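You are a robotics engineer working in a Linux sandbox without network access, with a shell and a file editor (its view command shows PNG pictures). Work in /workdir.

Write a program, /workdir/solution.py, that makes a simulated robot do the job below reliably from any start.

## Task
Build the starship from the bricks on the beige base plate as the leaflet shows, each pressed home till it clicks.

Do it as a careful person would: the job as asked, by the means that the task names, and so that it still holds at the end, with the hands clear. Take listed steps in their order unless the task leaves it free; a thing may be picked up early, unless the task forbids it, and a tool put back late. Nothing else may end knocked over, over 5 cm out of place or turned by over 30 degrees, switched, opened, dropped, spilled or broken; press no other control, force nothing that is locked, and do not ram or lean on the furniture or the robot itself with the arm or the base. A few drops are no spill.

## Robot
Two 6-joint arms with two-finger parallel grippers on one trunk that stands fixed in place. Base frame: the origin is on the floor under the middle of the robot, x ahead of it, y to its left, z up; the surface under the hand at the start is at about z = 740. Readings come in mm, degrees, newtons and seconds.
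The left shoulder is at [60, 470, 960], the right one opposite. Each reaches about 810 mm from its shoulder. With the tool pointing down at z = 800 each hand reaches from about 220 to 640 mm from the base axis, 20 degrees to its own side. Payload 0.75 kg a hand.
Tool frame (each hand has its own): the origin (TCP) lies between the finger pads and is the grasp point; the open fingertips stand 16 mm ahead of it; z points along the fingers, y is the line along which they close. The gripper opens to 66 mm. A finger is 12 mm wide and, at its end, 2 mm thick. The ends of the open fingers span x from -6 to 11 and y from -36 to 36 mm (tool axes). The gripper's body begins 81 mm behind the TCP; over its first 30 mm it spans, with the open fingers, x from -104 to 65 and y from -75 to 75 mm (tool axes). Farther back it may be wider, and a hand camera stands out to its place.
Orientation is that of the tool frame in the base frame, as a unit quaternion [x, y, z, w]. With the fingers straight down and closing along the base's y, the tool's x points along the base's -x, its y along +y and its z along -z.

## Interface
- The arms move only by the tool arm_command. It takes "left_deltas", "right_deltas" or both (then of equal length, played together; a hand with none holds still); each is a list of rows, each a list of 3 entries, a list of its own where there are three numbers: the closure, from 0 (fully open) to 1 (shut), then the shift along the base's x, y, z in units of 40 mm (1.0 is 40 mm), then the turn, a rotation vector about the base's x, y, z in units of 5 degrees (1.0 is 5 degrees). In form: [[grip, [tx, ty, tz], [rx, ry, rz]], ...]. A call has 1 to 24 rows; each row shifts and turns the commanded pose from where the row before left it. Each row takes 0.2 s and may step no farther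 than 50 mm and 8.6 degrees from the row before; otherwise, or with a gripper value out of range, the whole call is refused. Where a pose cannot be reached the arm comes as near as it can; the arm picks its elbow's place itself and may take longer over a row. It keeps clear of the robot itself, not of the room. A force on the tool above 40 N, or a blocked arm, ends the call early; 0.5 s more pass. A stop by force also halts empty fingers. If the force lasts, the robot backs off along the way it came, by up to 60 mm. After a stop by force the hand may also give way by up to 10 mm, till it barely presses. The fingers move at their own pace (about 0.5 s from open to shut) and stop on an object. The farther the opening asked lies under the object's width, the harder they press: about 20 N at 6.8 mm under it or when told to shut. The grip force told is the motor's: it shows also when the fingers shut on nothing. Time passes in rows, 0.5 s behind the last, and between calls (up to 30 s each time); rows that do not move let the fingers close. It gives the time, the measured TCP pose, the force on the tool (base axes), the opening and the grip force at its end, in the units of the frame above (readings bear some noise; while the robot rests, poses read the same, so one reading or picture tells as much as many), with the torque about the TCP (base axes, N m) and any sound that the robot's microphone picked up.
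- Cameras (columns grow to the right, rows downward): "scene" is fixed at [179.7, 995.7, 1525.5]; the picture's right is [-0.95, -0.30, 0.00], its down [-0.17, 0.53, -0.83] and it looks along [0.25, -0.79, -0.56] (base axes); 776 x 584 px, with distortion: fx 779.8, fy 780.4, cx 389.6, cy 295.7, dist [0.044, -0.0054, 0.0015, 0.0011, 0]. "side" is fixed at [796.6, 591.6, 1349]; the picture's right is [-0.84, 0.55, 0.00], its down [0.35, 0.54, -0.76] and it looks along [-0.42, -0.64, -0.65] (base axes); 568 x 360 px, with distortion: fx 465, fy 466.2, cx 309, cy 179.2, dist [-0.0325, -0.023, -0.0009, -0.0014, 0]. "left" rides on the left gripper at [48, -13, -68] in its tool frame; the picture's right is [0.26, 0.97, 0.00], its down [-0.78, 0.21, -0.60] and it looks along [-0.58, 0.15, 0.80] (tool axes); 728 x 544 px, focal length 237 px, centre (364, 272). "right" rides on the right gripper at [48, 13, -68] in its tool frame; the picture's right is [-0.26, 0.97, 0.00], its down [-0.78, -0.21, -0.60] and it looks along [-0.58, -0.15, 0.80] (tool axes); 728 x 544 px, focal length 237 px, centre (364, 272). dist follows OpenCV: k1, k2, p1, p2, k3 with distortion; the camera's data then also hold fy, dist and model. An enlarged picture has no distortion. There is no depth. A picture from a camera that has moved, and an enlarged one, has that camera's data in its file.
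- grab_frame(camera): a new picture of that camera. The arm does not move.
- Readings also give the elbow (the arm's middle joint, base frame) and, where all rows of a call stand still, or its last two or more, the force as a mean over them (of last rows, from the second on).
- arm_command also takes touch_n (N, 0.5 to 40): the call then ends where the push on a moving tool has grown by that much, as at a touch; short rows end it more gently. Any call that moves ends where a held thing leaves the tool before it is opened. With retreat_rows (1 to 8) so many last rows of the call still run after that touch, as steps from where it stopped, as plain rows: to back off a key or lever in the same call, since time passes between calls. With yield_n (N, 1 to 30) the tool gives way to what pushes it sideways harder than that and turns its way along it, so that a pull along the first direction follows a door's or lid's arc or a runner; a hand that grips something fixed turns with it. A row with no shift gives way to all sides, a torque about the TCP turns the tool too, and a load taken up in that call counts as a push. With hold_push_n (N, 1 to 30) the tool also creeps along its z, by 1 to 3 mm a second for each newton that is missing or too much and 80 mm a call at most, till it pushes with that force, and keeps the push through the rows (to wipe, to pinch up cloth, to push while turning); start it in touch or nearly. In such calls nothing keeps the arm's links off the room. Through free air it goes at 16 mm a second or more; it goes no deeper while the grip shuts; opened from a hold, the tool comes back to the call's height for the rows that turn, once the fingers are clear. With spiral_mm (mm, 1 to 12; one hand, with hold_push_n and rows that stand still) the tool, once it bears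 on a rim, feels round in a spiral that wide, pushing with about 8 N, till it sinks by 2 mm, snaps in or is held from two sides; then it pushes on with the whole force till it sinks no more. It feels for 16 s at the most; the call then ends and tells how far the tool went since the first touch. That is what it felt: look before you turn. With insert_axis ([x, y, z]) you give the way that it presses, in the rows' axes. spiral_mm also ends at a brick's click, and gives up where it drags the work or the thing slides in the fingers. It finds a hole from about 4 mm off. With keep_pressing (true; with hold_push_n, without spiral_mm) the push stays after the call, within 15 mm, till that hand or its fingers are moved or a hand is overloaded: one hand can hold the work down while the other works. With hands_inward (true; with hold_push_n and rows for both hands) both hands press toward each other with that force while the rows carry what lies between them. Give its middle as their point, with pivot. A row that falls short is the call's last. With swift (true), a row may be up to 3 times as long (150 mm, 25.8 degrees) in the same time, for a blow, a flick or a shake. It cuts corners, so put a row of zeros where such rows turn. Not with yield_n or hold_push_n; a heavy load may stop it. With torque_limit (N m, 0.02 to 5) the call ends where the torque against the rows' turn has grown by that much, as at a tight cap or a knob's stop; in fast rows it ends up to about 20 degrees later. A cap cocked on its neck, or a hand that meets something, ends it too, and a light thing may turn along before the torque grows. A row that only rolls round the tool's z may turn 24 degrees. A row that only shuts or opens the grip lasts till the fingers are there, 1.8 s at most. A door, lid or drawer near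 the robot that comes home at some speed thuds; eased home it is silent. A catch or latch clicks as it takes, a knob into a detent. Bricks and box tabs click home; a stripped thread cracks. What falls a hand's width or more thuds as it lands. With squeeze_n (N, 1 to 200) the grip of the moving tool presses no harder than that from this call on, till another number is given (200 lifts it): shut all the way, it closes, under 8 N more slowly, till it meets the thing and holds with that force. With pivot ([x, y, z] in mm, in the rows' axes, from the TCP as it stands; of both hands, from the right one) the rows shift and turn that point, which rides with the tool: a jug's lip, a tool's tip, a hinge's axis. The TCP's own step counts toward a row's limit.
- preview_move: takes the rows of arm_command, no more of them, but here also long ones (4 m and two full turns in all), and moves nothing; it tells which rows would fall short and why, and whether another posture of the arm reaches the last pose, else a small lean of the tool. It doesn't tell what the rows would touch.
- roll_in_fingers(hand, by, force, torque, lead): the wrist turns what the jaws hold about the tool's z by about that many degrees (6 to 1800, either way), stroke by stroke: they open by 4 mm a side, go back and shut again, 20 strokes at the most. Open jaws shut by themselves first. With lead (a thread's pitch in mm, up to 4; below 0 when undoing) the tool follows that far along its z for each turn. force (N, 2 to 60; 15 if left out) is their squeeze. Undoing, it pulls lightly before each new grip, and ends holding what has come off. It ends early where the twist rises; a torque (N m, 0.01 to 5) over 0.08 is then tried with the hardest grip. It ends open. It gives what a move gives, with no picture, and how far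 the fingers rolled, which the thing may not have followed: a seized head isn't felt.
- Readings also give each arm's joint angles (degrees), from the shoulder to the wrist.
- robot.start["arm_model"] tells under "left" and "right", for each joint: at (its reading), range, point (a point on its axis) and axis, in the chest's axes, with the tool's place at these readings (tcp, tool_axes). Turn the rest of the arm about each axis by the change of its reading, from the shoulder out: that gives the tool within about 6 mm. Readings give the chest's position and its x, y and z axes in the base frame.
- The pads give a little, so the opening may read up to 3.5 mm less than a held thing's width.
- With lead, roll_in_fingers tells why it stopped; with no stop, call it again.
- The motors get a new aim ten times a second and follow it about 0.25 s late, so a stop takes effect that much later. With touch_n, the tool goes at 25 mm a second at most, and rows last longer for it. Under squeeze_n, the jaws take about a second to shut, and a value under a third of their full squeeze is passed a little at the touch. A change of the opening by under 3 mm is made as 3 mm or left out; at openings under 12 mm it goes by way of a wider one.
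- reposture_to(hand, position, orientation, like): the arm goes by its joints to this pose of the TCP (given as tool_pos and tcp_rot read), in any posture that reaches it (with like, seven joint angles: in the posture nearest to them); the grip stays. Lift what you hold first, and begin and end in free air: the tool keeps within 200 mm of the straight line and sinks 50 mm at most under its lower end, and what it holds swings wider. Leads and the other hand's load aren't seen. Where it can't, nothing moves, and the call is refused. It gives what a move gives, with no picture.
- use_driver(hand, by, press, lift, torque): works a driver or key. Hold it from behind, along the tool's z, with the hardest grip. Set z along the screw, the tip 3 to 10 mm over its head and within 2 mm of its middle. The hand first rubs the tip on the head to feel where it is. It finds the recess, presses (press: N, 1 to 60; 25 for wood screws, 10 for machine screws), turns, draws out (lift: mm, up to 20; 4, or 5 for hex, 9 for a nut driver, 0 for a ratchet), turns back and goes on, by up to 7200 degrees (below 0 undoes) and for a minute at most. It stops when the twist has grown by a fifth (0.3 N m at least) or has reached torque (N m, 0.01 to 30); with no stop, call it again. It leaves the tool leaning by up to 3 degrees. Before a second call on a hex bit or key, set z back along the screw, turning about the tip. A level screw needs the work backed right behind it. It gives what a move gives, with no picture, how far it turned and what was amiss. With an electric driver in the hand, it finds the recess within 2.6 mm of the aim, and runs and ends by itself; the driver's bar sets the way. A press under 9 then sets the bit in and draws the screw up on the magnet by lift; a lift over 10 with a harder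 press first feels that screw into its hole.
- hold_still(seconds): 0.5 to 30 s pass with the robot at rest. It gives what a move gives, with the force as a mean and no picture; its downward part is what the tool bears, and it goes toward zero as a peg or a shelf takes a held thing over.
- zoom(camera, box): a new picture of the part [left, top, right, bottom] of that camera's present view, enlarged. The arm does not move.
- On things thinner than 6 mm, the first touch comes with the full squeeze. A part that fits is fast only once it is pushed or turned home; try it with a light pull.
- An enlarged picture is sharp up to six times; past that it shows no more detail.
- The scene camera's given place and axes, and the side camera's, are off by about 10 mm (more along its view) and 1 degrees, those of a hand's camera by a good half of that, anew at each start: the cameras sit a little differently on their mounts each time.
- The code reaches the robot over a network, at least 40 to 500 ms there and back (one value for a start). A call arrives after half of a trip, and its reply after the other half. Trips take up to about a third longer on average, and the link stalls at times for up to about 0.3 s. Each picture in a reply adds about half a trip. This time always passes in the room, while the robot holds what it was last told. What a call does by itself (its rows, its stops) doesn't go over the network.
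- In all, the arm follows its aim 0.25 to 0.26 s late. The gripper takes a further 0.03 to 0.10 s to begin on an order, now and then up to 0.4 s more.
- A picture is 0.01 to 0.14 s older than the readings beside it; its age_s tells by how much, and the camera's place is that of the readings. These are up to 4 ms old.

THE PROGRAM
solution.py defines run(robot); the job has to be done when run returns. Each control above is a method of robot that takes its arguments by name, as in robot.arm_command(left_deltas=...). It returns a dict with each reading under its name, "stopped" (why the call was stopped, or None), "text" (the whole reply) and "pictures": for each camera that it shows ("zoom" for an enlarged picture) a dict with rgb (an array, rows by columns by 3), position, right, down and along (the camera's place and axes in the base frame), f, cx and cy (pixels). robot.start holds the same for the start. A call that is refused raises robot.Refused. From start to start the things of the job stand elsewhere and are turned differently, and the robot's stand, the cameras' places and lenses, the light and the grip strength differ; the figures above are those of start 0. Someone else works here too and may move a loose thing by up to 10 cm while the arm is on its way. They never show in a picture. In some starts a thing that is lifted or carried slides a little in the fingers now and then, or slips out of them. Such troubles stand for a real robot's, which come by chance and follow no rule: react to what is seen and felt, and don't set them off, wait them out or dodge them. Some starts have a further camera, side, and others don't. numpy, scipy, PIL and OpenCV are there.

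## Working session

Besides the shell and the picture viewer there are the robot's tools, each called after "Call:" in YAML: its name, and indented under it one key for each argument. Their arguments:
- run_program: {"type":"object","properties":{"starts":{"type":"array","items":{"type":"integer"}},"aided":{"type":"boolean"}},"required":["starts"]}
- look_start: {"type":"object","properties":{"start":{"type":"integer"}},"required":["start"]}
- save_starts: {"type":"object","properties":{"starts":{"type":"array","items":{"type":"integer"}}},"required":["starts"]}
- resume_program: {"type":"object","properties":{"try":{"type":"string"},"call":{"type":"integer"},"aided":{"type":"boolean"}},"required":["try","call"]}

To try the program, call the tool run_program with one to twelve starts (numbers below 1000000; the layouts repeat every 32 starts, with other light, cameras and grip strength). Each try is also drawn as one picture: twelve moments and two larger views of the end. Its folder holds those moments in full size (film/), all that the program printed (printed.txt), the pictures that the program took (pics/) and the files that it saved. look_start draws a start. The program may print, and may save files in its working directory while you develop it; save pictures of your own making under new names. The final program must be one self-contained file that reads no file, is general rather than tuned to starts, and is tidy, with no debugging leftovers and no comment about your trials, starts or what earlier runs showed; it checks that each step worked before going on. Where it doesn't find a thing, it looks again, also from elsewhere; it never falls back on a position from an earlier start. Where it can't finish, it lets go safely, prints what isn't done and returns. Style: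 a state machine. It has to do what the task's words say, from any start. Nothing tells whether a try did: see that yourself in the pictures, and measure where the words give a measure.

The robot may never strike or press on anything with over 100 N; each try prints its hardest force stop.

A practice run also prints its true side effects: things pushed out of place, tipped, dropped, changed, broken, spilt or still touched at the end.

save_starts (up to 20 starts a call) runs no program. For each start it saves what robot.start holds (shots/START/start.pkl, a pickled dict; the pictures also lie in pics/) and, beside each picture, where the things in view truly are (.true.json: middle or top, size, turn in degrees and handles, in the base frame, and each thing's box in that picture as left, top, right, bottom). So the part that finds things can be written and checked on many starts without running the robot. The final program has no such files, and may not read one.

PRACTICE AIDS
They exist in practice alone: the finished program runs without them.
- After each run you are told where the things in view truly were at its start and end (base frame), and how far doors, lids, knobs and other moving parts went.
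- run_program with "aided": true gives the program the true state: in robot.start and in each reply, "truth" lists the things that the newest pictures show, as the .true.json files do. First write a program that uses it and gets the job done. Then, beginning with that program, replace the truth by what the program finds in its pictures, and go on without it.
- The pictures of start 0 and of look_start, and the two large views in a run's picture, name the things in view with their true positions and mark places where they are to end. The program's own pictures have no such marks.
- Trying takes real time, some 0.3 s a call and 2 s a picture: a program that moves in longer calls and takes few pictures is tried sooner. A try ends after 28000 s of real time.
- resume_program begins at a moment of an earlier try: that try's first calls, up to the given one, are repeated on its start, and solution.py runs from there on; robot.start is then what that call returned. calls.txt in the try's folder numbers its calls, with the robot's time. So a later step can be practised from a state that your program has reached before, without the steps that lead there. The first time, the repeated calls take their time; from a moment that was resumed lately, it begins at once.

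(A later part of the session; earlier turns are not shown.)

```bash
cd /workdir; ls; wc -l src/*.py dev/*.py; cat build.sh; cat src/a_base.py src/b_shapes.py src/c_picture.py
```

```text
__pycache__
build.sh
dev
leaflet.png
pics
runs
shots
solution.py
src
start0
truth.py
    91 src/a_base.py
   149 src/b_shapes.py
   249 src/c_picture.py
   362 src/d_arm.py
   226 src/e_finding.py
   343 src/f_chart.py
   218 src/g_plan.py
   527 src/h_build.py
    14 dev/an7.py
    13 dev/an7b.py
     9 dev/an7c.py
     8 dev/an7d.py
    16 dev/an8.py
     8 dev/an9.py
    43 dev/base0.py
    42 dev/coll.py
   102 dev/common1.py
    15 dev/data.py
    33 dev/env.py
    11 dev/err1.py
    26 dev/err2.py
   149 dev/exp1.py
    16 dev/exp10.py
    87 dev/exp11.py
    28 dev/exp12.py
    24 dev/exp2.py
    67 dev/exp3.py
    11 dev/exp4.py
    17 dev/exp5.py
    78 dev/exp6.py
    30 dev/exp7.py
    22 dev/exp8.py
    46 dev/exp9.py
    61 dev/fing1.py
    24 dev/g1.py
    19 dev/id2.py
    16 dev/ident.py
    12 dev/k1.py
    28 dev/kin0.py
    14 dev/mont.py
    40 dev/p1.py
     5 dev/p2.py
    37 dev/plate1.py
    30 dev/s1.py
    21 dev/s2.py
    28 dev/s3.py
    22 dev/s4.py
    17 dev/s5.py
    20 dev/see.py
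     5 dev/short.py
    18 dev/t1.py
   105 dev/trace.py
    13 dev/truth.py
     7 dev/v1.py
    17 dev/v2.py
     5 dev/v3.py
    12 dev/v4.py
  3656 total
#!/bin/bash
# usage: build.sh [dev files appended after src]
cd /workdir; cat src/*.py "$@" > solution.py; python3 -m py_compile solution.py && wc -l solution.py
import functools
import itertools
from collections import Counter
from dataclasses import dataclass, field

import cv2
import numpy as np
from scipy.optimize import least_squares
from scipy.spatial import ConvexHull
from scipy.spatial.transform import Rotation

# ---------------------------------------------------------------------------
# Poses (4 x 4 matrices, mm) and angles (degrees)
# ---------------------------------------------------------------------------

X, Y, Z = np.eye(3)


def unit(v):
    v = np.asarray(v, float)
    return v / np.maximum(np.linalg.norm(v, axis=-1, keepdims=True), 1e-9)


def dot(a, b):
    return (a * b).sum(-1)


def turn(vector):
    """Rotation matrix of a rotation vector in degrees."""
    return cv2.Rodrigues(np.radians(np.asarray(vector, float)))[0]


def turn_of(rotation):
    """Rotation vector, in degrees, of a rotation matrix."""
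    return Rotation.from_matrix(rotation).as_rotvec(degrees=True)


def pose(rotation=None, place=(0, 0, 0)):
    result = np.eye(4)
    if rotation is not None:
        result[:3, :3] = rotation
    result[:3, 3] = place
    return result


def inverse(p):
    return pose(p[:3, :3].T, -p[:3, :3].T @ p[:3, 3])


def apply(p, points):
    return np.asarray(points, float) @ p[:3, :3].T + p[:3, 3]


def nudged(p, step):
    """The pose shifted by step[:3] and turned about its own origin by step[3:], in the outer axes."""
    return pose(turn(step[3:]) @ p[:3, :3], p[:3, 3] + step[:3])


def shifted(p, shift):
    return pose(p[:3, :3], p[:3, 3] + shift)


def difference(a, b):
    """The step that nudges pose b onto pose a."""
    return np.r_[a[:3, 3] - b[:3, 3], turn_of(a[:3, :3] @ b[:3, :3].T)]


def heading_of(v):
    return np.degrees(np.arctan2(v[1], v[0]))


def angle_between(a, b):
    return np.degrees(np.arccos(np.clip(unit(a) @ unit(b), -1, 1)))


def wrap(angle):
    return (angle + 180) % 360 - 180


def turn_onto(a, b):
    """The smallest rotation that takes direction a to direction b."""
    axis = np.cross(a, b)
    if np.linalg.norm(axis) < 1e-9:
        axis = np.cross(a, X if abs(unit(a)[0]) < 0.9 else Y)
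    return turn(unit(axis) * angle_between(a, b))


def tool_rotation(heading, tilt=0.0):
    """Fingers down and tilted toward the heading, closing across it."""
    return turn(Z * heading) @ turn(-Y * tilt) @ np.diag([-1.0, 1.0, -1.0])


# ---------------------------------------------------------------------------
# Shapes: the edges that a camera can see of a brick, the plate or a finger
# ---------------------------------------------------------------------------

PITCH, HEIGHT, STUD_RADIUS, STUD_HEIGHT = 8.0, 9.6, 2.4, 1.7
PLATE_STUDS, PLATE_THICKNESS = 14, 3.2
WALL, LIP, PLAY = 1.3, 1.7, 0.1


class Solid:
    """A convex body with studs on top, and points along its edges."""

    def __init__(self, corners, studs=(), smooth=False, spacing=1.0):
        self.corners = np.array(corners, float)
        self.low, self.high = self.corners.min(0), self.corners.max(0)
        self.studs = np.array(studs, float).reshape(-1, 2)
        self.smooth = smooth
        hull = ConvexHull(self.corners)
        self.planes = np.unique(hull.equations.round(6), axis=0)
        self.rows = []
        for s, (simplex, around) in enumerate(zip(hull.simplices, hull.neighbors)):
            for k, other in enumerate(around):
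                first, second = hull.equations[[s, other], :3]
                if other > s and first @ second < 0.97:
                    self.add_line(*self.corners[np.delete(simplex, k)], first, second, spacing)
        top = self.high[2]
        for x, y in self.studs:
            self.add_circle((x, y, top + STUD_HEIGHT), STUD_RADIUS, Z)
            self.add_circle((x, y, top), STUD_RADIUS, Z, hollow=True)
        self.gather()

    def add_line(self, a, b, first, second, spacing=1.0, detail=False):
        a, b = np.array(a, float), np.array(b, float)
        length = np.linalg.norm(b - a)
        count = max(1, round(length / spacing))
        for t in (np.arange(count) + 0.5) / count:
            self.rows.append([*(a + t * (b - a)), *(b - a) / length, *first, *second, length / count, False, detail])

    def add_circle(self, middle, radius, facing, hollow=False, walled=True, count=12):
        for a in np.arange(count) * 2 * np.pi / count:
            out = np.array([np.cos(a), np.sin(a), 0])
            self.rows.append([*(middle + radius * out), -out[1], out[0], 0, *facing, *(out if walled else facing),
                              2 * np.pi * radius / count, hollow, True])

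    def gather(self):
        rows = np.array(self.rows, float)
        self.points, self.tangents, self.first, self.second = (rows[:, k:k + 3] for k in (0, 3, 6, 9))
        self.lengths, self.hollow, self.detail = rows[:, 12], rows[:, 13] > 0, rows[:, 14] > 0

    def hides(self, eye, points, margin=0.0):
        """Which of the points lie behind this body, seen from the eye (all in its own frame)."""
        normals, offsets = self.planes[:, :3], self.planes[:, 3] - margin
        at_point, at_eye = points @ normals.T + offsets + 0.05, normals @ eye + offsets + 0.05
        crossing = at_point / np.where(np.abs(at_point - at_eye) < 1e-9, 1e-9, at_point - at_eye)
        enter = np.where(at_point > at_eye, crossing, 0).max(1).clip(min=0)
        leave = np.where(at_point <= at_eye, crossing, 1).min(1).clip(max=1)
        return enter < leave

    def contains(self, point, margin=0.0):
        return (self.planes[:, :3] @ point + self.planes[:, 3]).max() < margin

    def studs_hide(self, eye, points):
        """Which of the points lie behind one of the studs."""
        hidden = np.zeros(len(points), bool)
        if not 0 < len(self.studs) <= 12:
            return hidden
        rays = eye - points
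        rise = np.where(np.abs(rays[:, 2]) < 1e-6, 1e-6, rays[:, 2])
        for height in (0.5, 1.1, STUD_HEIGHT - 0.05):
            t = (self.high[2] + height - points[:, 2]) / rise
            spots = points[:, None, :2] + (t[:, None] * rays[:, :2])[:, None] - self.studs
            hidden |= (t > 0) & ((spots ** 2).sum(2).min(1) < (STUD_RADIUS - 0.1) ** 2)
        return hidden

    def edges(self, eye):
        """Points, tangents, weights and 'is a detail' of the edges that face the eye (in the body's frame)."""
        rays = unit(eye - self.points)
        a, b = (self.first * rays).sum(1), (self.second * rays).sum(1)
        seen = np.where(self.hollow, np.minimum(a, b) > 0.15, np.maximum(a, b) > 0.03)
        seen[seen] = ~(self.hides(eye, self.points[seen]) | self.studs_hide(eye, self.points[seen]))
        far_rim_of_stud = self.detail & (b < 0) & (a > 0.3)
        weights = self.lengths * np.linalg.norm(np.cross(self.tangents, rays), axis=1)
        weights *= np.where(far_rim_of_stud, 0.4, 1.0)
        found = self.points[seen], self.tangents[seen], weights[seen], self.detail[seen]
        reach = np.linalg.norm(eye[:2])
        if not self.smooth or reach < 2 * self.high[0]:
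            return found
        angles = np.arctan2(eye[1], eye[0]) + np.array([-1, 1]) * np.arccos(self.high[0] / reach)
        flanks = np.array([[self.high[0] * np.cos(t), self.high[0] * np.sin(t), z]
                           for t in angles for z in np.linspace(self.low[2] + 0.6, self.high[2] - 0.6, 8)])
        extra = flanks, np.tile(Z, (16, 1)), np.full(16, 1.2 * reach / np.linalg.norm(eye)), np.zeros(16, bool)
        return tuple(np.concatenate(pair) for pair in zip(found, extra))


def box_corners(low, high):
    return np.array(list(itertools.product(*zip(low, high))), float)


def stud_grid(along, across):
    return [((i - (along - 1) / 2) * PITCH, (j - (across - 1) / 2) * PITCH)
            for i in range(along) for j in range(across)]


def complete(shape):
    """Adds the hull around a solid and its studs, and a sparse set of points on its edges."""
    top = shape.high[2] + STUD_HEIGHT
    caps = [(x + STUD_RADIUS * np.cos(a), y + STUD_RADIUS * np.sin(a), top)
            for x, y in shape.studs for a in np.arange(8) * np.pi / 4]
    hull = ConvexHull(np.vstack([shape.corners, caps]))
    shape.extremes, shape.outer = hull.points[hull.vertices], np.unique(hull.equations.round(6), axis=0)
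    shape.outline = np.vstack([shape.extremes, shape.points[~shape.detail]])
    return shape


def brick_shape(name, length, form):
    """A brick two studs wide. Its origin is the middle of its body; a slope falls toward +x."""
    x, y, z = length * PITCH / 2 - PLAY, PITCH - PLAY, HEIGHT / 2
    studs = stud_grid(length, 2)
    if form == "round":
        ring = np.arange(40) * np.pi / 20
        corners = [(y * np.cos(a), y * np.sin(a), h) for a in ring for h in (-z, z)]
    elif form == "slope":
        profile = [(-x, -z), (x, -z), (x, LIP - z), (PITCH - x - PLAY, z), (-x, z)]
        corners, studs = [(u, v, w) for u, w in profile for v in (-y, y)], studs[:2]
    else:
        corners = box_corners((-x, -y, -z), (x, y, z))
    shape = Solid(corners, studs, smooth=form == "round")
    if form == "round":
        shape.add_circle((0, 0, -z), y - WALL, -Z, walled=False, count=32)
    else:
        inner = np.array([(1, 1), (-1, 1), (-1, -1), (1, -1)]) * (x - WALL, y - WALL)
        for a, b in zip(inner, np.roll(inner, 1, axis=0)):
            shape.add_line((*a, -z), (*b, -z), -Z, -Z, detail=True)
    for (u, _), radius in itertools.product(stud_grid(length - 1, 1), (3.25, STUD_RADIUS)):
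        shape.add_circle((u, 0, -z), radius, -Z, walled=False)
    shape.gather()
    shape.name, shape.form, shape.length = name, form, length
    shape.symmetry = 1 if form == "slope" else 4 if length == 2 else 2
    shape.middle = np.array([0.5 - length if form == "slope" else 0.0, 0.0, 0.0])
    return complete(shape)


SHAPES = {name: brick_shape(name, length, form) for name, length, form in (
    ("2x2", 2, "box"), ("2x3", 3, "box"), ("2x4", 4, "box"), ("2x6", 6, "box"),
    ("2x2 slope", 2, "slope"), ("2x3 slope", 3, "slope"), ("round", 2, "round"))}
PLATE_HALF = PLATE_STUDS * PITCH / 2 - PLAY
PLATE = complete(Solid(box_corners((-PLATE_HALF, -PLATE_HALF, -PLATE_THICKNESS), (PLATE_HALF, PLATE_HALF, 0)),
                       stud_grid(PLATE_STUDS, PLATE_STUDS)))

# ---------------------------------------------------------------------------
# Pictures, and fitting shapes to their edges
# ---------------------------------------------------------------------------


def sample(image, spots):
    """Values of the image at an array (..., 2) of pixel places; zero outside."""
    flat = np.float32(spots).reshape(-1, 2)
    rows = np.pad(flat, ((0, -len(flat) % 512 + 512), (0, 0))).reshape(-1, 512, 2)
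    values = cv2.remap(image, rows, None, cv2.INTER_LINEAR, borderMode=cv2.BORDER_CONSTANT)
    return values.reshape(-1, *image.shape[2:])[:len(flat)].reshape(*spots.shape[:-1], *image.shape[2:])


def brightened(rgb):
    """The image with its dark tones spread out."""
    return np.float32(255 * (np.arange(256) / 255) ** 0.7)[rgb]


class Picture:
    """An image with its pinhole camera; 'free' marks the pixels that show the scene."""

    def __init__(self, rgb, focal, centre, camera, free=None):
        self.rgb, self.focal, self.centre, self.camera = rgb, focal, np.array(centre, float), camera
        self.size = np.array(rgb.shape[1::-1])
        self.free = np.ones(rgb.shape[:2], np.uint8) if free is None else free
        self.gradients = []

    @property
    def eye(self):
        return self.camera[:3, 3]

    def unmasked(self):
        return self.masked(None)

    def masked(self, free):
        other = Picture(self.rgb, self.focal, self.centre, self.camera, free)
        other.gradients = self.gradients
        return other

    def without(self, bodies, margin):
        """The picture with convex bodies (their corners) masked out, and so many degrees around them."""
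        return self.masked(self.free & ~self.covered(bodies, self.focal * np.radians(margin)))

    def covered(self, bodies, margin=0):
        """The pixels that convex bodies (their corners) cover, with a margin in pixels that may be negative."""
        mask = np.zeros_like(self.free)
        for corners in bodies:
            outline = cv2.convexHull(np.int32(self.project(corners).clip(-9999, 9999)))
            cv2.fillConvexPoly(mask, outline, 1)
            cv2.polylines(mask, [outline], True, int(margin >= 0), int(2 * abs(margin)) + 1)
        return mask > 0

    def matrix(self):
        return np.array([[self.focal, 0, self.centre[0]], [0, self.focal, self.centre[1]], [0, 0, 1]])

    def project(self, points):
        local = apply(inverse(self.camera), points)
        return local[..., :2] / np.maximum(local[..., 2:], 1e-3) * self.focal + self.centre

    def ray(self, pixel):
        flat = (np.asarray(pixel, float) - self.centre) / self.focal
        return np.concatenate([flat, np.ones_like(flat[..., :1])], -1) @ self.camera[:3, :3].T

    def on_level(self, pixel, height):
        ray = self.ray(pixel)
        return self.eye + ray * (height - self.eye[2]) / ray[..., 2:]

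    def shows(self, points):
        return sample(self.free, self.project(points)) > 0

    def scale_at(self, point):
        """Pixels per mm at a point."""
        return self.focal / max(apply(inverse(self.camera), point)[2], 1.0)

    def redrawn(self, camera, focal, centre, size, scale):
        """The view from the same eye with other axes and another lens; scale is new pixels per old pixel."""
        new = Picture(np.zeros((size[1], size[0], 3), np.float32), focal, centre, camera)
        warp = new.matrix() @ camera[:3, :3].T @ self.camera[:3, :3] @ np.linalg.inv(self.matrix())
        source = np.float32(self.rgb)
        if scale < 0.9:
            source = cv2.GaussianBlur(source, (0, 0), 0.45 / scale)
        new.rgb = cv2.warpPerspective(source, warp, size, flags=cv2.INTER_CUBIC, borderMode=cv2.BORDER_REPLICATE)
        new.free = cv2.warpPerspective(self.free, warp, size, flags=cv2.INTER_NEAREST)
        return new

    def aimed(self, point, radius, scale):
        """A cut-out that looks straight at a point, so many mm around it, at so many pixels per mm."""
        rotation = turn_onto(self.camera[:3, 2], unit(point - self.eye)) @ self.camera[:3, :3]
        half = int(radius * scale)
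        return self.redrawn(pose(rotation, self.eye), scale * np.linalg.norm(point - self.eye), (half, half),
                            (2 * half + 1, 2 * half + 1), scale / self.scale_at(point))

    def overhead(self, where, radius, scale):
        """A cut-out that looks straight down on the x-y plane of a pose, with y running up."""
        eye, half = apply(inverse(where), self.eye), int(radius * scale)
        return self.redrawn(where @ pose(np.diag([1.0, -1, -1]), eye), scale * eye[2], half + scale * eye[:2] * (1, -1),
                            (2 * half + 1, 2 * half + 1), scale / self.scale_at(where[:3, 3]))

    def slopes(self):
        """The colour gradients along columns and rows, in units of the picture's grain."""
        if not self.gradients:
            smooth = cv2.GaussianBlur(np.float32(self.rgb), (0, 0), 1.0)
            slopes = [cv2.Sobel(smooth, cv2.CV_32F, *order, scale=1 / 8) for order in ((1, 0), (0, 1))]
            slopes = [g - cv2.GaussianBlur(np.clip(g, -1.5, 1.5), (0, 0), 4) for g in slopes]
            size = np.sqrt((slopes[0] ** 2 + slopes[1] ** 2).sum(2))[self.free > 0]
            grain = max(np.percentile(size, 35), 0.25) if size.size else 1.0
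            self.gradients += [g / grain for g in slopes]
        return self.gradients

    def edge_strength(self, spots, normals):
        """How sharply the colour changes along the normals, and not across them. spots: (n, steps, 3, 2)."""
        gx, gy = (sample(g, spots).mean(2) for g in self.slopes())
        nx, ny = normals[:, 0, None, None], normals[:, 1, None, None]
        along, across = ((gx * nx + gy * ny) ** 2).sum(2), ((gy * nx - gx * ny) ** 2).sum(2)
        return np.sqrt(np.maximum(along - 2 * across, 0))


def belief(strength):
    """From 0 (grain) to 1 (surely an edge)."""
    return strength ** 2 / (strength ** 2 + 9)


def visible_edges(picture, parts, where, blockers=(), details=True):
    """Edge points of a group of (solid, pose in the group) that the picture shows, in the group's frame."""
    eye = apply(inverse(where), picture.eye)
    others = [(s, inverse(p), 0.0) for s, p in parts] + [(s, inverse(p) @ where, m) for s, p, m in blockers]
    found = []
    for index, (solid, local) in enumerate(parts):
        points, tangents, weights, detail = solid.edges(apply(inverse(local), eye))
        points, tangents = apply(local, points), tangents @ local[:3, :3].T
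        keep = picture.shows(apply(where, points)) & (details | ~detail)
        for k, (other, into, margin) in enumerate(others):
            if k != index and keep.any():
                keep[keep] = ~other.hides(apply(into, eye), apply(into, points[keep]), margin)
        found.append((points[keep], tangents[keep], weights[keep], detail[keep], np.full(keep.sum(), index)))
    return [np.concatenate(column) for column in zip(*found)]


def search_edges(picture, points, tangents, reach):
    """For each point: its pixel, the edge's normal, and the offset and belief of the best edge within reach."""
    pixels = picture.project(points)
    along = unit(picture.project(points + 0.1 * tangents) - pixels)
    normals = np.c_[-along[:, 1], along[:, 0]]
    steps = np.arange(-np.ceil(reach) - 1, np.ceil(reach) + 2)
    spots = (pixels[:, None, None] + steps[None, :, None, None] * normals[:, None, None]
             + np.array([-1.5, 0, 1.5])[None, None, :, None] * along[:, None, None])
    strength = picture.edge_strength(spots, normals)
    before, here, after = strength[:, :-2], strength[:, 1:-1], strength[:, 2:]
    offsets = steps[1:-1] + (0.5 * (after - before) / np.maximum(2 * here - before - after, 1e-6)).clip(-0.5, 0.5)
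    beliefs = belief(here) * (here >= before) * (here >= after)
    best = (beliefs * here ** 0.15 * np.exp(-(offsets / reach) ** 2)).argmax(1)
    rows = np.arange(len(points))
    return pixels, normals, offsets[rows, best], beliefs[rows, best]


def pixel_rates(picture, points, normals):
    """How far each point moves along its normal in the picture per mm of shift along the outer axes."""
    local = apply(inverse(picture.camera), points)
    rates = np.c_[normals, -(normals * local[:, :2]).sum(1) / local[:, 2]] * picture.focal / local[:, 2:]
    return rates @ picture.camera[:3, :3].T


@dataclass
class Fit:
    pose: np.ndarray
    score: float = -1e9     # mm of edge found, less a toll for what is missing
    share: float = 0.0      # part of all edges that is found
    outline: float = 0.0    # the same for the bodies' own edges, without studs
    by_part: dict = field(default_factory=dict)


def rate_pose(picture, parts, where, blockers=(), slack=0.25):
    """How well the edges of the parts, at this pose, lie on edges in the picture."""
    points, tangents, weights, detail, owner = visible_edges(picture, parts, where, blockers)
    if len(points) < 8:
        return Fit(where)
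    reach = max(1.2, slack * picture.scale_at(where[:3, 3]))
    _, _, offsets, beliefs = search_edges(picture, apply(where, points), tangents @ where[:3, :3].T, 1.5 * reach)
    found = beliefs * np.exp(-0.5 * (offsets / reach) ** 2)

    def share(chosen):
        return (weights * found)[chosen].sum() / max(weights[chosen].sum(), 1e-6)

    by_part = {k: (share(owner == k), weights[owner == k].sum()) for k in np.unique(owner)}
    return Fit(where, (weights * (found - 0.5)).sum(), share(owner >= 0), share(~detail), by_part)


def fit_pose(picture, parts, where, spread, reaches, blockers=(), prior=None, details=True):
    """Moves a group of solids till its edges lie on the picture's.

    spread: how far (mm, degrees; six numbers or a stiffness matrix) the pose may be from the prior.
    reaches: how far, in mm, edges are looked for in each round.
    """
    prior = where if prior is None else prior
    stiffness = np.diag(1 / np.square(spread)) if np.ndim(spread) == 1 else spread
    scale = picture.scale_at(where[:3, 3])
    for index, reach in enumerate(reaches):
        if index == 0 or len(parts) == 1:
            local, tangents, weights, _, _ = visible_edges(picture, parts, where, blockers, details)
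        if len(local) < 8:
            return Fit(where)
        reach, points = max(1.5, reach * scale), apply(where, local)
        _, normals, offsets, beliefs = search_edges(picture, points, tangents @ where[:3, :3].T, reach)
        rates = pixel_rates(picture, points, normals)
        jacobian = np.c_[rates, np.radians(np.cross(points - where[:3, 3], rates))]
        step, drift = np.zeros(6), difference(where, prior)
        for tolerance in reach * np.array([0.7, 0.4, 0.25, 0.2]):
            misfit = (offsets - jacobian @ step) / max(tolerance, 0.5)
            trust = weights * beliefs ** 2 / (1 + misfit ** 2) ** 2 / max(1.0, 0.4 * reach) ** 2
            step = np.linalg.solve(jacobian.T * trust @ jacobian + stiffness,
                                   jacobian.T @ (trust * offsets) - stiffness @ drift)
        where = nudged(where, step)
    return rate_pose(picture, parts, where, blockers)


class EdgeMaps:
    """A picture's edges, sorted by direction and widened, for trying many poses at once."""
    DIRECTIONS = 12

    def __init__(self, picture, widen, reach, toll=0.4):
        self.picture, self.reach = picture, reach
        gx, gy = picture.slopes()
        xx, xy, yy = (gx * gx).sum(2), (gx * gy).sum(2), (gy * gy).sum(2)
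        maps = []
        for a in np.arange(self.DIRECTIONS) * np.pi / self.DIRECTIONS:
            along = xx * np.cos(a) ** 2 + 2 * xy * np.cos(a) * np.sin(a) + yy * np.sin(a) ** 2
            found = belief(np.sqrt(np.maximum(along - 5 * (xx + yy - along), 0))).astype(np.float32)
            if widen > 1:
                found = cv2.dilate(found, np.ones((widen, widen), np.uint8))
            found = (cv2.GaussianBlur(found, (0, 0), 0.7) - toll) * picture.free
            maps.append(np.pad(found, reach))
        self.windows = np.lib.stride_tricks.sliding_window_view(np.array(maps), (2 * reach + 1,) * 2, axis=(1, 2))

    def scores(self, points, tangents, weights):
        """The score of these edge points for each shift of up to 'reach' pixels."""
        pixels = self.picture.project(points)
        along = self.picture.project(points + 0.1 * tangents) - pixels
        direction = np.round(np.arctan2(along[:, 0], -along[:, 1]) / np.pi * self.DIRECTIONS).astype(int)
        pixels = np.round(pixels).astype(int)
        inside = ((pixels >= 0) & (pixels < self.picture.size)).all(1)
        windows = self.windows[direction[inside] % self.DIRECTIONS, pixels[inside, 1], pixels[inside, 0]]
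        return np.tensordot(np.float32(weights[inside]), windows, 1)

    def best_shift(self, points, tangents, weights):
        scores = self.scores(points, tangents, weights)
        row, column = np.unravel_index(scores.argmax(), scores.shape)
        return scores[row, column], np.array([column, row]) - self.reach
```

```bash
cd /workdir; cat src/d_arm.py
```

```text
# ---------------------------------------------------------------------------
# The arms
# ---------------------------------------------------------------------------

FULL_OPENING = 66.0
TIP = 16.0                  # the fingers end this far ahead of the TCP
TIP_X = (-2.17, 7.82)       # and span this part of the tool's x
TIPS = np.array([sum(TIP_X) / 2, 0, TIP])
MAX_STRETCH = 590.0         # from shoulder to wrist
STIFFNESS = np.array([1.6, 4.6, 4.0, 0.6, 1.5, 0.5])        # of each joint, N m a degree
JITTER = np.array([0.09, 0.17, 0.22, 0.13, 0.22, 0.2])      # degrees by which a joint that moves misses
DRIFT = np.array([0.03, 0.02, 0.1, 0.07, 0.15, 0.1])        # and by which one that should stand moves


def finger_corners(opening, side, length=38.0):
    """The wedge at the end of one finger, in the tool frame: four corners at the tip, then four farther back."""
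    return np.array([(x, side * (opening / 2 + y), TIP - back)
                     for back in (0.0, length)
                     for x in (TIP_X[0] - 0.358 * back, TIP_X[1] + 0.195 * back)
                     for y in (0.099 * back, 1.61 + 0.45 * back)])


def finger_outline(opening, side):
    """A finger with those of its edges that the hand camera sees."""
    corners = finger_corners(opening, side)
    finger = Solid(corners)
    finger.rows = []
    for a, b, part in ((0, 2, 1.0), (2, 3, 1.0), (0, 4, 1.0), (3, 7, 1.0), (2, 6, 0.6)):
        finger.add_line(corners[a], corners[a] + part * (corners[b] - corners[a]), X, X)
    finger.gather()
    return finger


def hand_points():
    """Points on the underside of the shut hand, in the tool frame, and which way each moves as it opens."""
    rows = []
    for side, back in itertools.product((-1, 1), (0, 2, 4, 6.5, 9, 12, 16, 21, 27, 34, 42, 52, 65, 80)):
        corners = finger_corners(0.0, side, back)[4:]
        rows += [(*point, side) for point in np.linspace(corners[:2], corners[2:], 5).reshape(-1, 3)]
    body = itertools.product(np.linspace(-104, 65, 7), np.linspace(-75, 75, 7), [-81])
    camera = itertools.product([66], np.linspace(-38, 38, 7), [-55])
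    spur = itertools.product([-135], np.linspace(-30, 30, 5), [-100, -140])
    rows += [(*point, 0) for point in (*body, *camera, *spur)]
    return np.array(rows)[:, :3], np.array(rows)[:, 3]


HAND, HAND_OPENS = hand_points()


def excess(value, free, limit):
    """A cost that is 0 up to 'free', grows to 1 at the limit, and is endless beyond it."""
    share = np.maximum((value - free) / (limit - free), 0)
    return np.where(share > 1, np.inf, share ** 2)


class Dropped(Exception):
    """The fingers have lost what they held."""


class Chain:
    """The kinematics of one arm."""
    MOVING = [0, 1, 3, 4, 5, 6]

    def __init__(self, start, side):
        model, chest = start["arm_model"][side], pose(np.transpose(start["chest axes"]), start["chest position"])
        self.rest, self.range = (np.array(model[key])[self.MOVING] for key in ("at", "range"))
        self.points = apply(chest, model["point"])[self.MOVING]
        self.axes = unit(np.array(model["axis"])[self.MOVING] @ chest[:3, :3].T)
        self.home = chest @ pose(Rotation.from_matrix(np.transpose(model["tool_axes"])).as_matrix(), model["tcp"])
        self.shoulder = self.points[1]
        self.wrist = apply(inverse(self.home), self.points[4])
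        self.upper, self.fore = np.linalg.norm(self.points[[2, 4]] - self.points[[1, 2]], axis=1)
        self.home_bends = self.bends(self.home)[0]
        self.senses = np.sign([self.bends(self.tool(self.rest + step))[0] - self.home_bends for step in np.eye(6)]).diagonal()

    def forward(self, joints):
        """The tool's pose, and its step (mm, degrees) for a degree of each joint."""
        moved, axes, points = np.eye(4), [], []
        for axis, point, angle in zip(self.axes, self.points, joints - self.rest):
            axes.append(moved[:3, :3] @ axis)
            points.append(apply(moved, point))
            rotation = turn(axis * angle)
            moved = moved @ pose(rotation, point - rotation @ point)
        tool = moved @ self.home
        return tool, np.c_[np.radians(np.cross(axes, tool[:3, 3] - points)), axes].T

    def tool(self, joints):
        return self.forward(joints)[0]

    def solve(self, target, seed=None):
        """Joint angles for a pose of the tool."""
        joints = self.joints_of(self.bends(target)[0]) if seed is None else np.array(seed, float)
        for _ in range(30):
            tool, rates = self.forward(joints)
            error = difference(target, tool)
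            if np.abs(error).max() < 1e-3:
                break
            step = np.linalg.solve(rates.T @ rates + 1e-4 * np.eye(6), rates.T @ error)
            joints += step * min(1.0, 15 / np.abs(step).max())
        return joints

    def joints_of(self, bends):
        return self.rest + self.senses * (bends - self.home_bends)

    def bends(self, tools):
        """For poses of the tool: the six angles of the arm's posture, and the distance from shoulder to wrist."""
        reach = tools[..., :3, :3] @ self.wrist + tools[..., :3, 3] - self.shoulder
        stretch, out, left = np.linalg.norm(reach, axis=-1), unit(reach), unit(np.cross(Z, reach))
        at_shoulder, at_wrist = (np.arccos(((a * a + stretch ** 2 - b * b) / (2 * a * stretch)).clip(-1, 0.99))
                                 for a, b in ((self.upper, self.fore), (self.fore, self.upper)))
        forearm = np.cos(at_wrist)[..., None] * out - np.sin(at_wrist)[..., None] * np.cross(out, left)
        hinge = unit(np.cross(forearm, tools[..., :3, 2]))
        angles = (np.arctan2(out[..., 1], out[..., 0]), np.arcsin(out[..., 2]) + at_shoulder, at_shoulder + at_wrist,
                  np.arctan2(dot(hinge, np.cross(forearm, left)), dot(hinge, left)),
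                  np.arccos(dot(forearm, tools[..., :3, 2]).clip(-1, 1)),
                  np.arctan2(dot(hinge, tools[..., :3, 0]), dot(hinge, tools[..., :3, 1])))
        return np.degrees(np.stack(angles, -1)), stretch

    def strain(self, tools):
        """For poses of the tool: how awkward each is for the arm; endless where it is out of reach."""
        angles, stretch = self.bends(tools)
        twist, bend, roll = np.abs(np.moveaxis(angles[..., 3:], -1, 0))
        beyond = (np.abs(self.joints_of(angles) - self.range.mean(1)) - np.ptp(self.range, axis=1) / 2).max(-1)
        return (2.5 * excess(stretch, 550, MAX_STRETCH) + 4 * excess(-stretch, -330, -190) + 4 * excess(beyond, -20, -6)
                + 4 * excess(twist, 25, 105) + 4 * excess(-bend, -35, -15) + 3 * excess(roll, 30, 150))

    def bearing(self, point):
        return heading_of(point[:2] - self.shoulder[:2])


class Slack:
    """How far each joint trails its aim: a sag, and a band of friction to either side of it."""
    PRIOR = np.array([[0, -1.1, -0.6, 0, 0, 0], [0.1, 0.85, 0.35, 0.15, 0.2, 0.15]]).T

    def __init__(self):
        self.state = self.PRIOR.copy()
        self.spread = np.array([np.diag([s * s, 0.1 * s * s]) for s in self.state[:, 1]])

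    def lead(self, directions):
        return self.state[:, 0] + self.state[:, 1] * directions

    def learn(self, directions, trail, travel):
        """Takes in how far the joints trail after they were asked to go in these directions."""
        self.spread[:, 0, 0] += self.PRIOR[:, 1] ** 2 * min(0.002 + 0.003 * travel, 0.2)
        for k in np.flatnonzero(directions):
            row = np.array([1.0, directions[k]])
            gain = self.spread[k] @ row / (row @ self.spread[k] @ row + JITTER[k] ** 2)
            self.state[k] += gain * np.clip(trail[k] - row @ self.state[k], -0.7, 0.7)
            self.spread[k] -= np.outer(gain, row @ self.spread[k])
        self.state[:, 1] = self.state[:, 1].clip(0.3 * self.PRIOR[:, 1], 2 * self.PRIOR[:, 1])


def camera_pose(data):
    axes = np.transpose([data["right"], data["down"], data["along"]])
    return pose(Rotation.from_matrix(axes).as_matrix(), data["position"])


class Arm:
    """One arm with its hand and camera. Poses are true ones: the readings, corrected by the calibration."""

    def __init__(self, robot, side):
        self.robot, self.side = robot, side
        self.sign = 1 if side == "left" else -1
        self.chain, self.slack = Chain(robot.start, side), Slack()
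        self.offsets, self.grip, self.clicks, self.loaded = np.zeros(6), 0.0, 0, False
        self.note(robot.start)
        self.aim = self.joints.copy()
        lens = robot.start["pictures"][side]
        self.told_mount = inverse(self.chain.tool(self.joints)) @ camera_pose(lens)
        self.mount = self.told_mount.copy()
        self.lens = Picture(lens["rgb"], lens["f"], (lens["cx"], lens["cy"]), None)

    def note(self, reply):
        """Takes over the readings of a reply."""
        self.reply = reply
        joints = np.array(self.reading("joint angles"))[Chain.MOVING]
        tool, rates = self.chain.forward(joints)
        told = pose(Rotation.from_quat(self.reading("tcp_rot")).as_matrix(), self.reading("tool_pos"))
        self.joints = joints + np.linalg.solve(rates.T @ rates + np.eye(6), rates.T @ difference(told, tool))
        self.opening = self.reading("grip_width")
        self.clicks += "click" in str(reply.get("heard"))

    def reading(self, name):
        return self.reply[f"{self.side}_{name}"]

    @property
    def tool(self):
        return self.chain.tool(self.joints + self.offsets)

    def joints_for(self, target, seed=None):
        return self.chain.solve(target, None if seed is None else seed + self.offsets) - self.offsets

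    def set_opening(self, opening):
        self.grip = float(np.clip(1 - opening / FULL_OPENING, 0, 1))

    def send(self, steps, **options):
        """Plays steps (mm, degrees) as rows. Tells whether all of them ran."""
        rows = [[self.grip, (step[:3] / 40).tolist(), (step[3:] / 5).tolist()] for step in np.array(steps, float)]
        for first in range(0, len(rows), 24):
            self.note(self.robot.arm_command(**{f"{self.side}_deltas": rows[first:first + 24]}, **options))
            if self.reply["stopped"]:
                self.aim = self.joints + self.slack.lead(0)
            if self.loaded and self.opening < 5:
                self.loaded = False
                raise Dropped
            if self.reply["stopped"]:
                return False
        return True

    def play(self, aims, pause=0, **options):
        """Leads the joints' aims through these angles, one row each."""
        tools = [self.chain.tool(aim) for aim in (self.aim, *aims)]
        steps = []
        for a, b in zip(tools, tools[1:]):
            step = difference(b, a)
            count = int(max(np.linalg.norm(step[:3]) / 48, np.linalg.norm(step[3:]) / 8.4)) + 1
            steps += [step / count] * count
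        self.aim = aims[-1]
        return self.send(steps + [np.zeros(6)] * pause, **options)

    def follow(self, path, learn=True, pause=2, **options):
        """Takes the joints along a path, with each aim leading by its joint's slack."""
        start = self.joints
        directions = np.sign(np.diff([start, *path], axis=0).round(2))
        done = self.play(path + self.slack.lead(directions), pause, **options)
        if done and learn:
            self.slack.learn(directions[-1], self.aim - self.joints, np.abs(self.joints - start)[1:5].sum())
        return done

    def glide(self, target, **options):
        return self.glide_through([target], **options)

    def glide_through(self, targets, stride=20.0, **options):
        """Goes straight from one target to the next."""
        path = [self.joints]
        for start, target in zip([self.tool, *targets], targets):
            step = difference(target, start)
            count = int(max(np.linalg.norm(step[:3]) / stride, np.linalg.norm(step[3:]) / 6)) + 1
            for k in range(1, count + 1):
                path.append(self.joints_for(nudged(start, step * k / count), path[-1]))
        return self.follow(np.array(path[1:]), **options)

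    def travel(self, target, ceiling, load=(), clearance=20.0):
        """Goes to the target up and over what lies between; ceiling gives the height of that at some places."""
        start, last = self.tool, self.joints_for(target)
        step = difference(target, start)
        count = int(max(np.linalg.norm(step[:3]) / (28 if self.loaded else 40), np.abs(last - self.joints).max() / 7)) + 2
        points, path = np.vstack([HAND, *load]), []
        heights = np.linspace(*(apply(end, TIPS)[2] for end in (start, target)), count + 1)
        for joints, height in zip(np.linspace(self.joints, last, count + 1), heights):
            tool = self.chain.tool(joints + self.offsets)
            at = apply(tool, points)
            lift = max(height - apply(tool, TIPS)[2], (ceiling(at) + clearance - at[:, 2]).max())
            path.append(self.joints_for(shifted(tool, Z * lift), joints))
        return self.follow(np.array([path[0], *path, path[-1], last]))

    def rates_at(self, point):
        """The step of a point of the tool (given in the tool frame) for a degree of each joint."""
        tool, rates = self.chain.forward(self.joints + self.offsets)
        rates[:3] += np.radians(np.cross(rates[3:].T, tool[:3, :3] @ point)).T
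        return rates

    def miss(self, target, point):
        """The step that is left for that point to the target."""
        return difference(target @ pose(None, point), self.tool @ pose(None, point))

    def trim(self, target, point, tolerances, **options):
        """One small correction, by those joints whose move gains more than their jitter costs."""
        rates, error = self.rates_at(point) / np.c_[tolerances], self.miss(target, point) / tolerances
        best = np.inf, None
        for chosen in itertools.product((False, True), repeat=6):
            used = rates * chosen
            change = np.linalg.solve(used.T @ used + 0.05 * np.eye(6), used.T @ error)
            cost = np.square(error - used @ change).sum() + np.square(rates * np.where(chosen, JITTER, DRIFT)).sum()
            if any(chosen) and cost < best[0]:
                best = cost, change
        return self.follow(np.array([self.joints + best[1]]), pause=1, **options)

    def settle(self, target, point, tolerances, rounds=8, **options):
        """Corrects the pose till the point is within the tolerances (mm and degrees, base axes)."""
        for _ in range(rounds):
            if np.linalg.norm(self.miss(target, point) / tolerances) < 1:
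                return True
            if not self.trim(target, point, tolerances, **options):
                break
        return np.linalg.norm(self.miss(target, point) / tolerances) < 1

    def push(self, force, point, shift=(0, 0, 0), rows=1, pause=2):
        """Sets the aims so that the point, after this shift, bears on what it touches with the force (N)."""
        rates = self.rates_at(point)
        torques = np.degrees(rates[:3].T @ force) / 1000
        aim = self.joints + np.linalg.solve(rates, np.r_[shift, 0, 0, 0]) + self.slack.lead(0) + torques / STIFFNESS
        return self.play(np.linspace(self.aim, aim, rows + 1)[1:], pause)

    def wiggle(self, point, shift, yaw, swing):
        """Twists to and fro about the upright through the point, while that takes a shift and a yaw."""
        start, aims = self.chain.tool(self.aim) @ pose(None, point), [self.aim]
        for row, angle in enumerate([0.8, 1, -0.6, -1] * 5 + [0.3, 0], 1):
            step = np.r_[shift, 0, 0, yaw] * min(1, row / 8) + np.r_[np.zeros(5), swing * angle]
            aims.append(self.chain.solve(nudged(start, step) @ pose(None, -point), aims[-1]))
        return self.play(np.array(aims[1:]))

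    def swing(self, target):
        """Goes to the target by the joints, through free air."""
        joints = self.joints_for(target)
        aim = joints + self.slack.lead(np.sign(joints - self.joints))
        self.slack.learn(np.zeros(6), None, np.abs(joints - self.joints)[1:5].sum())
        tool = self.chain.tool(aim)
        try:
            self.note(self.robot.reposture_to(
                hand=self.side, position=tool[:3, 3].tolist(),
                orientation=Rotation.from_matrix(tool[:3, :3]).as_quat().tolist(), like=np.insert(aim, 2, 0.0).tolist()))
            self.aim = aim
        except self.robot.Refused:
            self.glide(target)

    def move_fingers(self, opening, **options):
        self.set_opening(opening)
        return self.send([np.zeros(6)] * 2, **options)

    def look(self, points):
        """An enlarged picture of the part of the hand camera's view that holds the points."""
        self.lens.camera = self.tool @ self.mount
        size = self.lens.size
        pixels = self.lens.project(points).clip(0, size)
        part = np.clip((np.ptp(pixels, axis=0) / size).max(), 1 / 6, 1)
        corner = np.clip((pixels.min(0) + pixels.max(0) - part * size) / 2, 0, size * (1 - part))
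        return self.zoom([*corner, *(corner + part * size)])

    def zoom(self, box):
        reply = self.robot.zoom(camera=self.side, box=[int(b) for b in box])
        data = reply["pictures"]["zoom"]
        self.clicks += "click" in str(reply.get("heard"))
        self.joints = self.chain.solve(camera_pose(data) @ inverse(self.told_mount), self.joints)
        picture = Picture(brightened(data["rgb"]), data["f"], (data["cx"] - 0.5, data["cy"] - 0.5), self.tool @ self.mount)
        return picture.without([apply(self.tool, finger_corners(self.opening, side, 65.0)) for side in (-1, 1)], 0.5)

    def fingers(self, margin=0.5):
        """The fingers, as things that block the view."""
        return [(Solid(finger_corners(self.opening, side, 45.0), spacing=99), self.tool, margin) for side in (-1, 1)]

    def calibrate_camera(self):
        """Finds the camera's true place on the hand from a picture of the fingers. Tells whether it did."""
        self.move_fingers(48.0)
        picture = self.look(apply(self.tool, box_corners((-15, -42, -8), (25, 42, 30))))
        picture = Picture(picture.rgb, picture.focal, picture.centre, self.told_mount)
        parts = [(finger_outline(self.opening, side), np.eye(4)) for side in (-1, 1)]
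        points, tangents, weights, _, _ = visible_edges(picture, parts, np.eye(4))
        near_tip = points[:, 2] > 0
        maps, guesses = EdgeMaps(picture, 5, 150), []
        middle, sight = np.array([3.0, 0, 10]), unit([3.0, 0, 10] - picture.eye)
        for depth in np.arange(-21, 22, 3.0):
            score, shift = maps.best_shift(points[near_tip] + depth * sight, tangents[near_tip], weights[near_tip])
            sideways = picture.camera[:3, :2] @ shift / picture.scale_at(middle + depth * sight)
            guesses.append((score, pose(None, depth * sight + sideways)))
        guesses.sort(key=lambda guess: -guess[0])
        fit = max((fit_pose(picture, parts, guess, [8] * 3 + [0.6] * 3, [2.5, 2, 1.5, 1, 0.7, 0.5, 0.4],
                            prior=np.eye(4)) for _, guess in guesses[:4]), key=lambda fit: fit.score)
        if fit.share > 0.7:
            self.mount = inverse(fit.pose) @ self.told_mount
        return fit.share > 0.7
```

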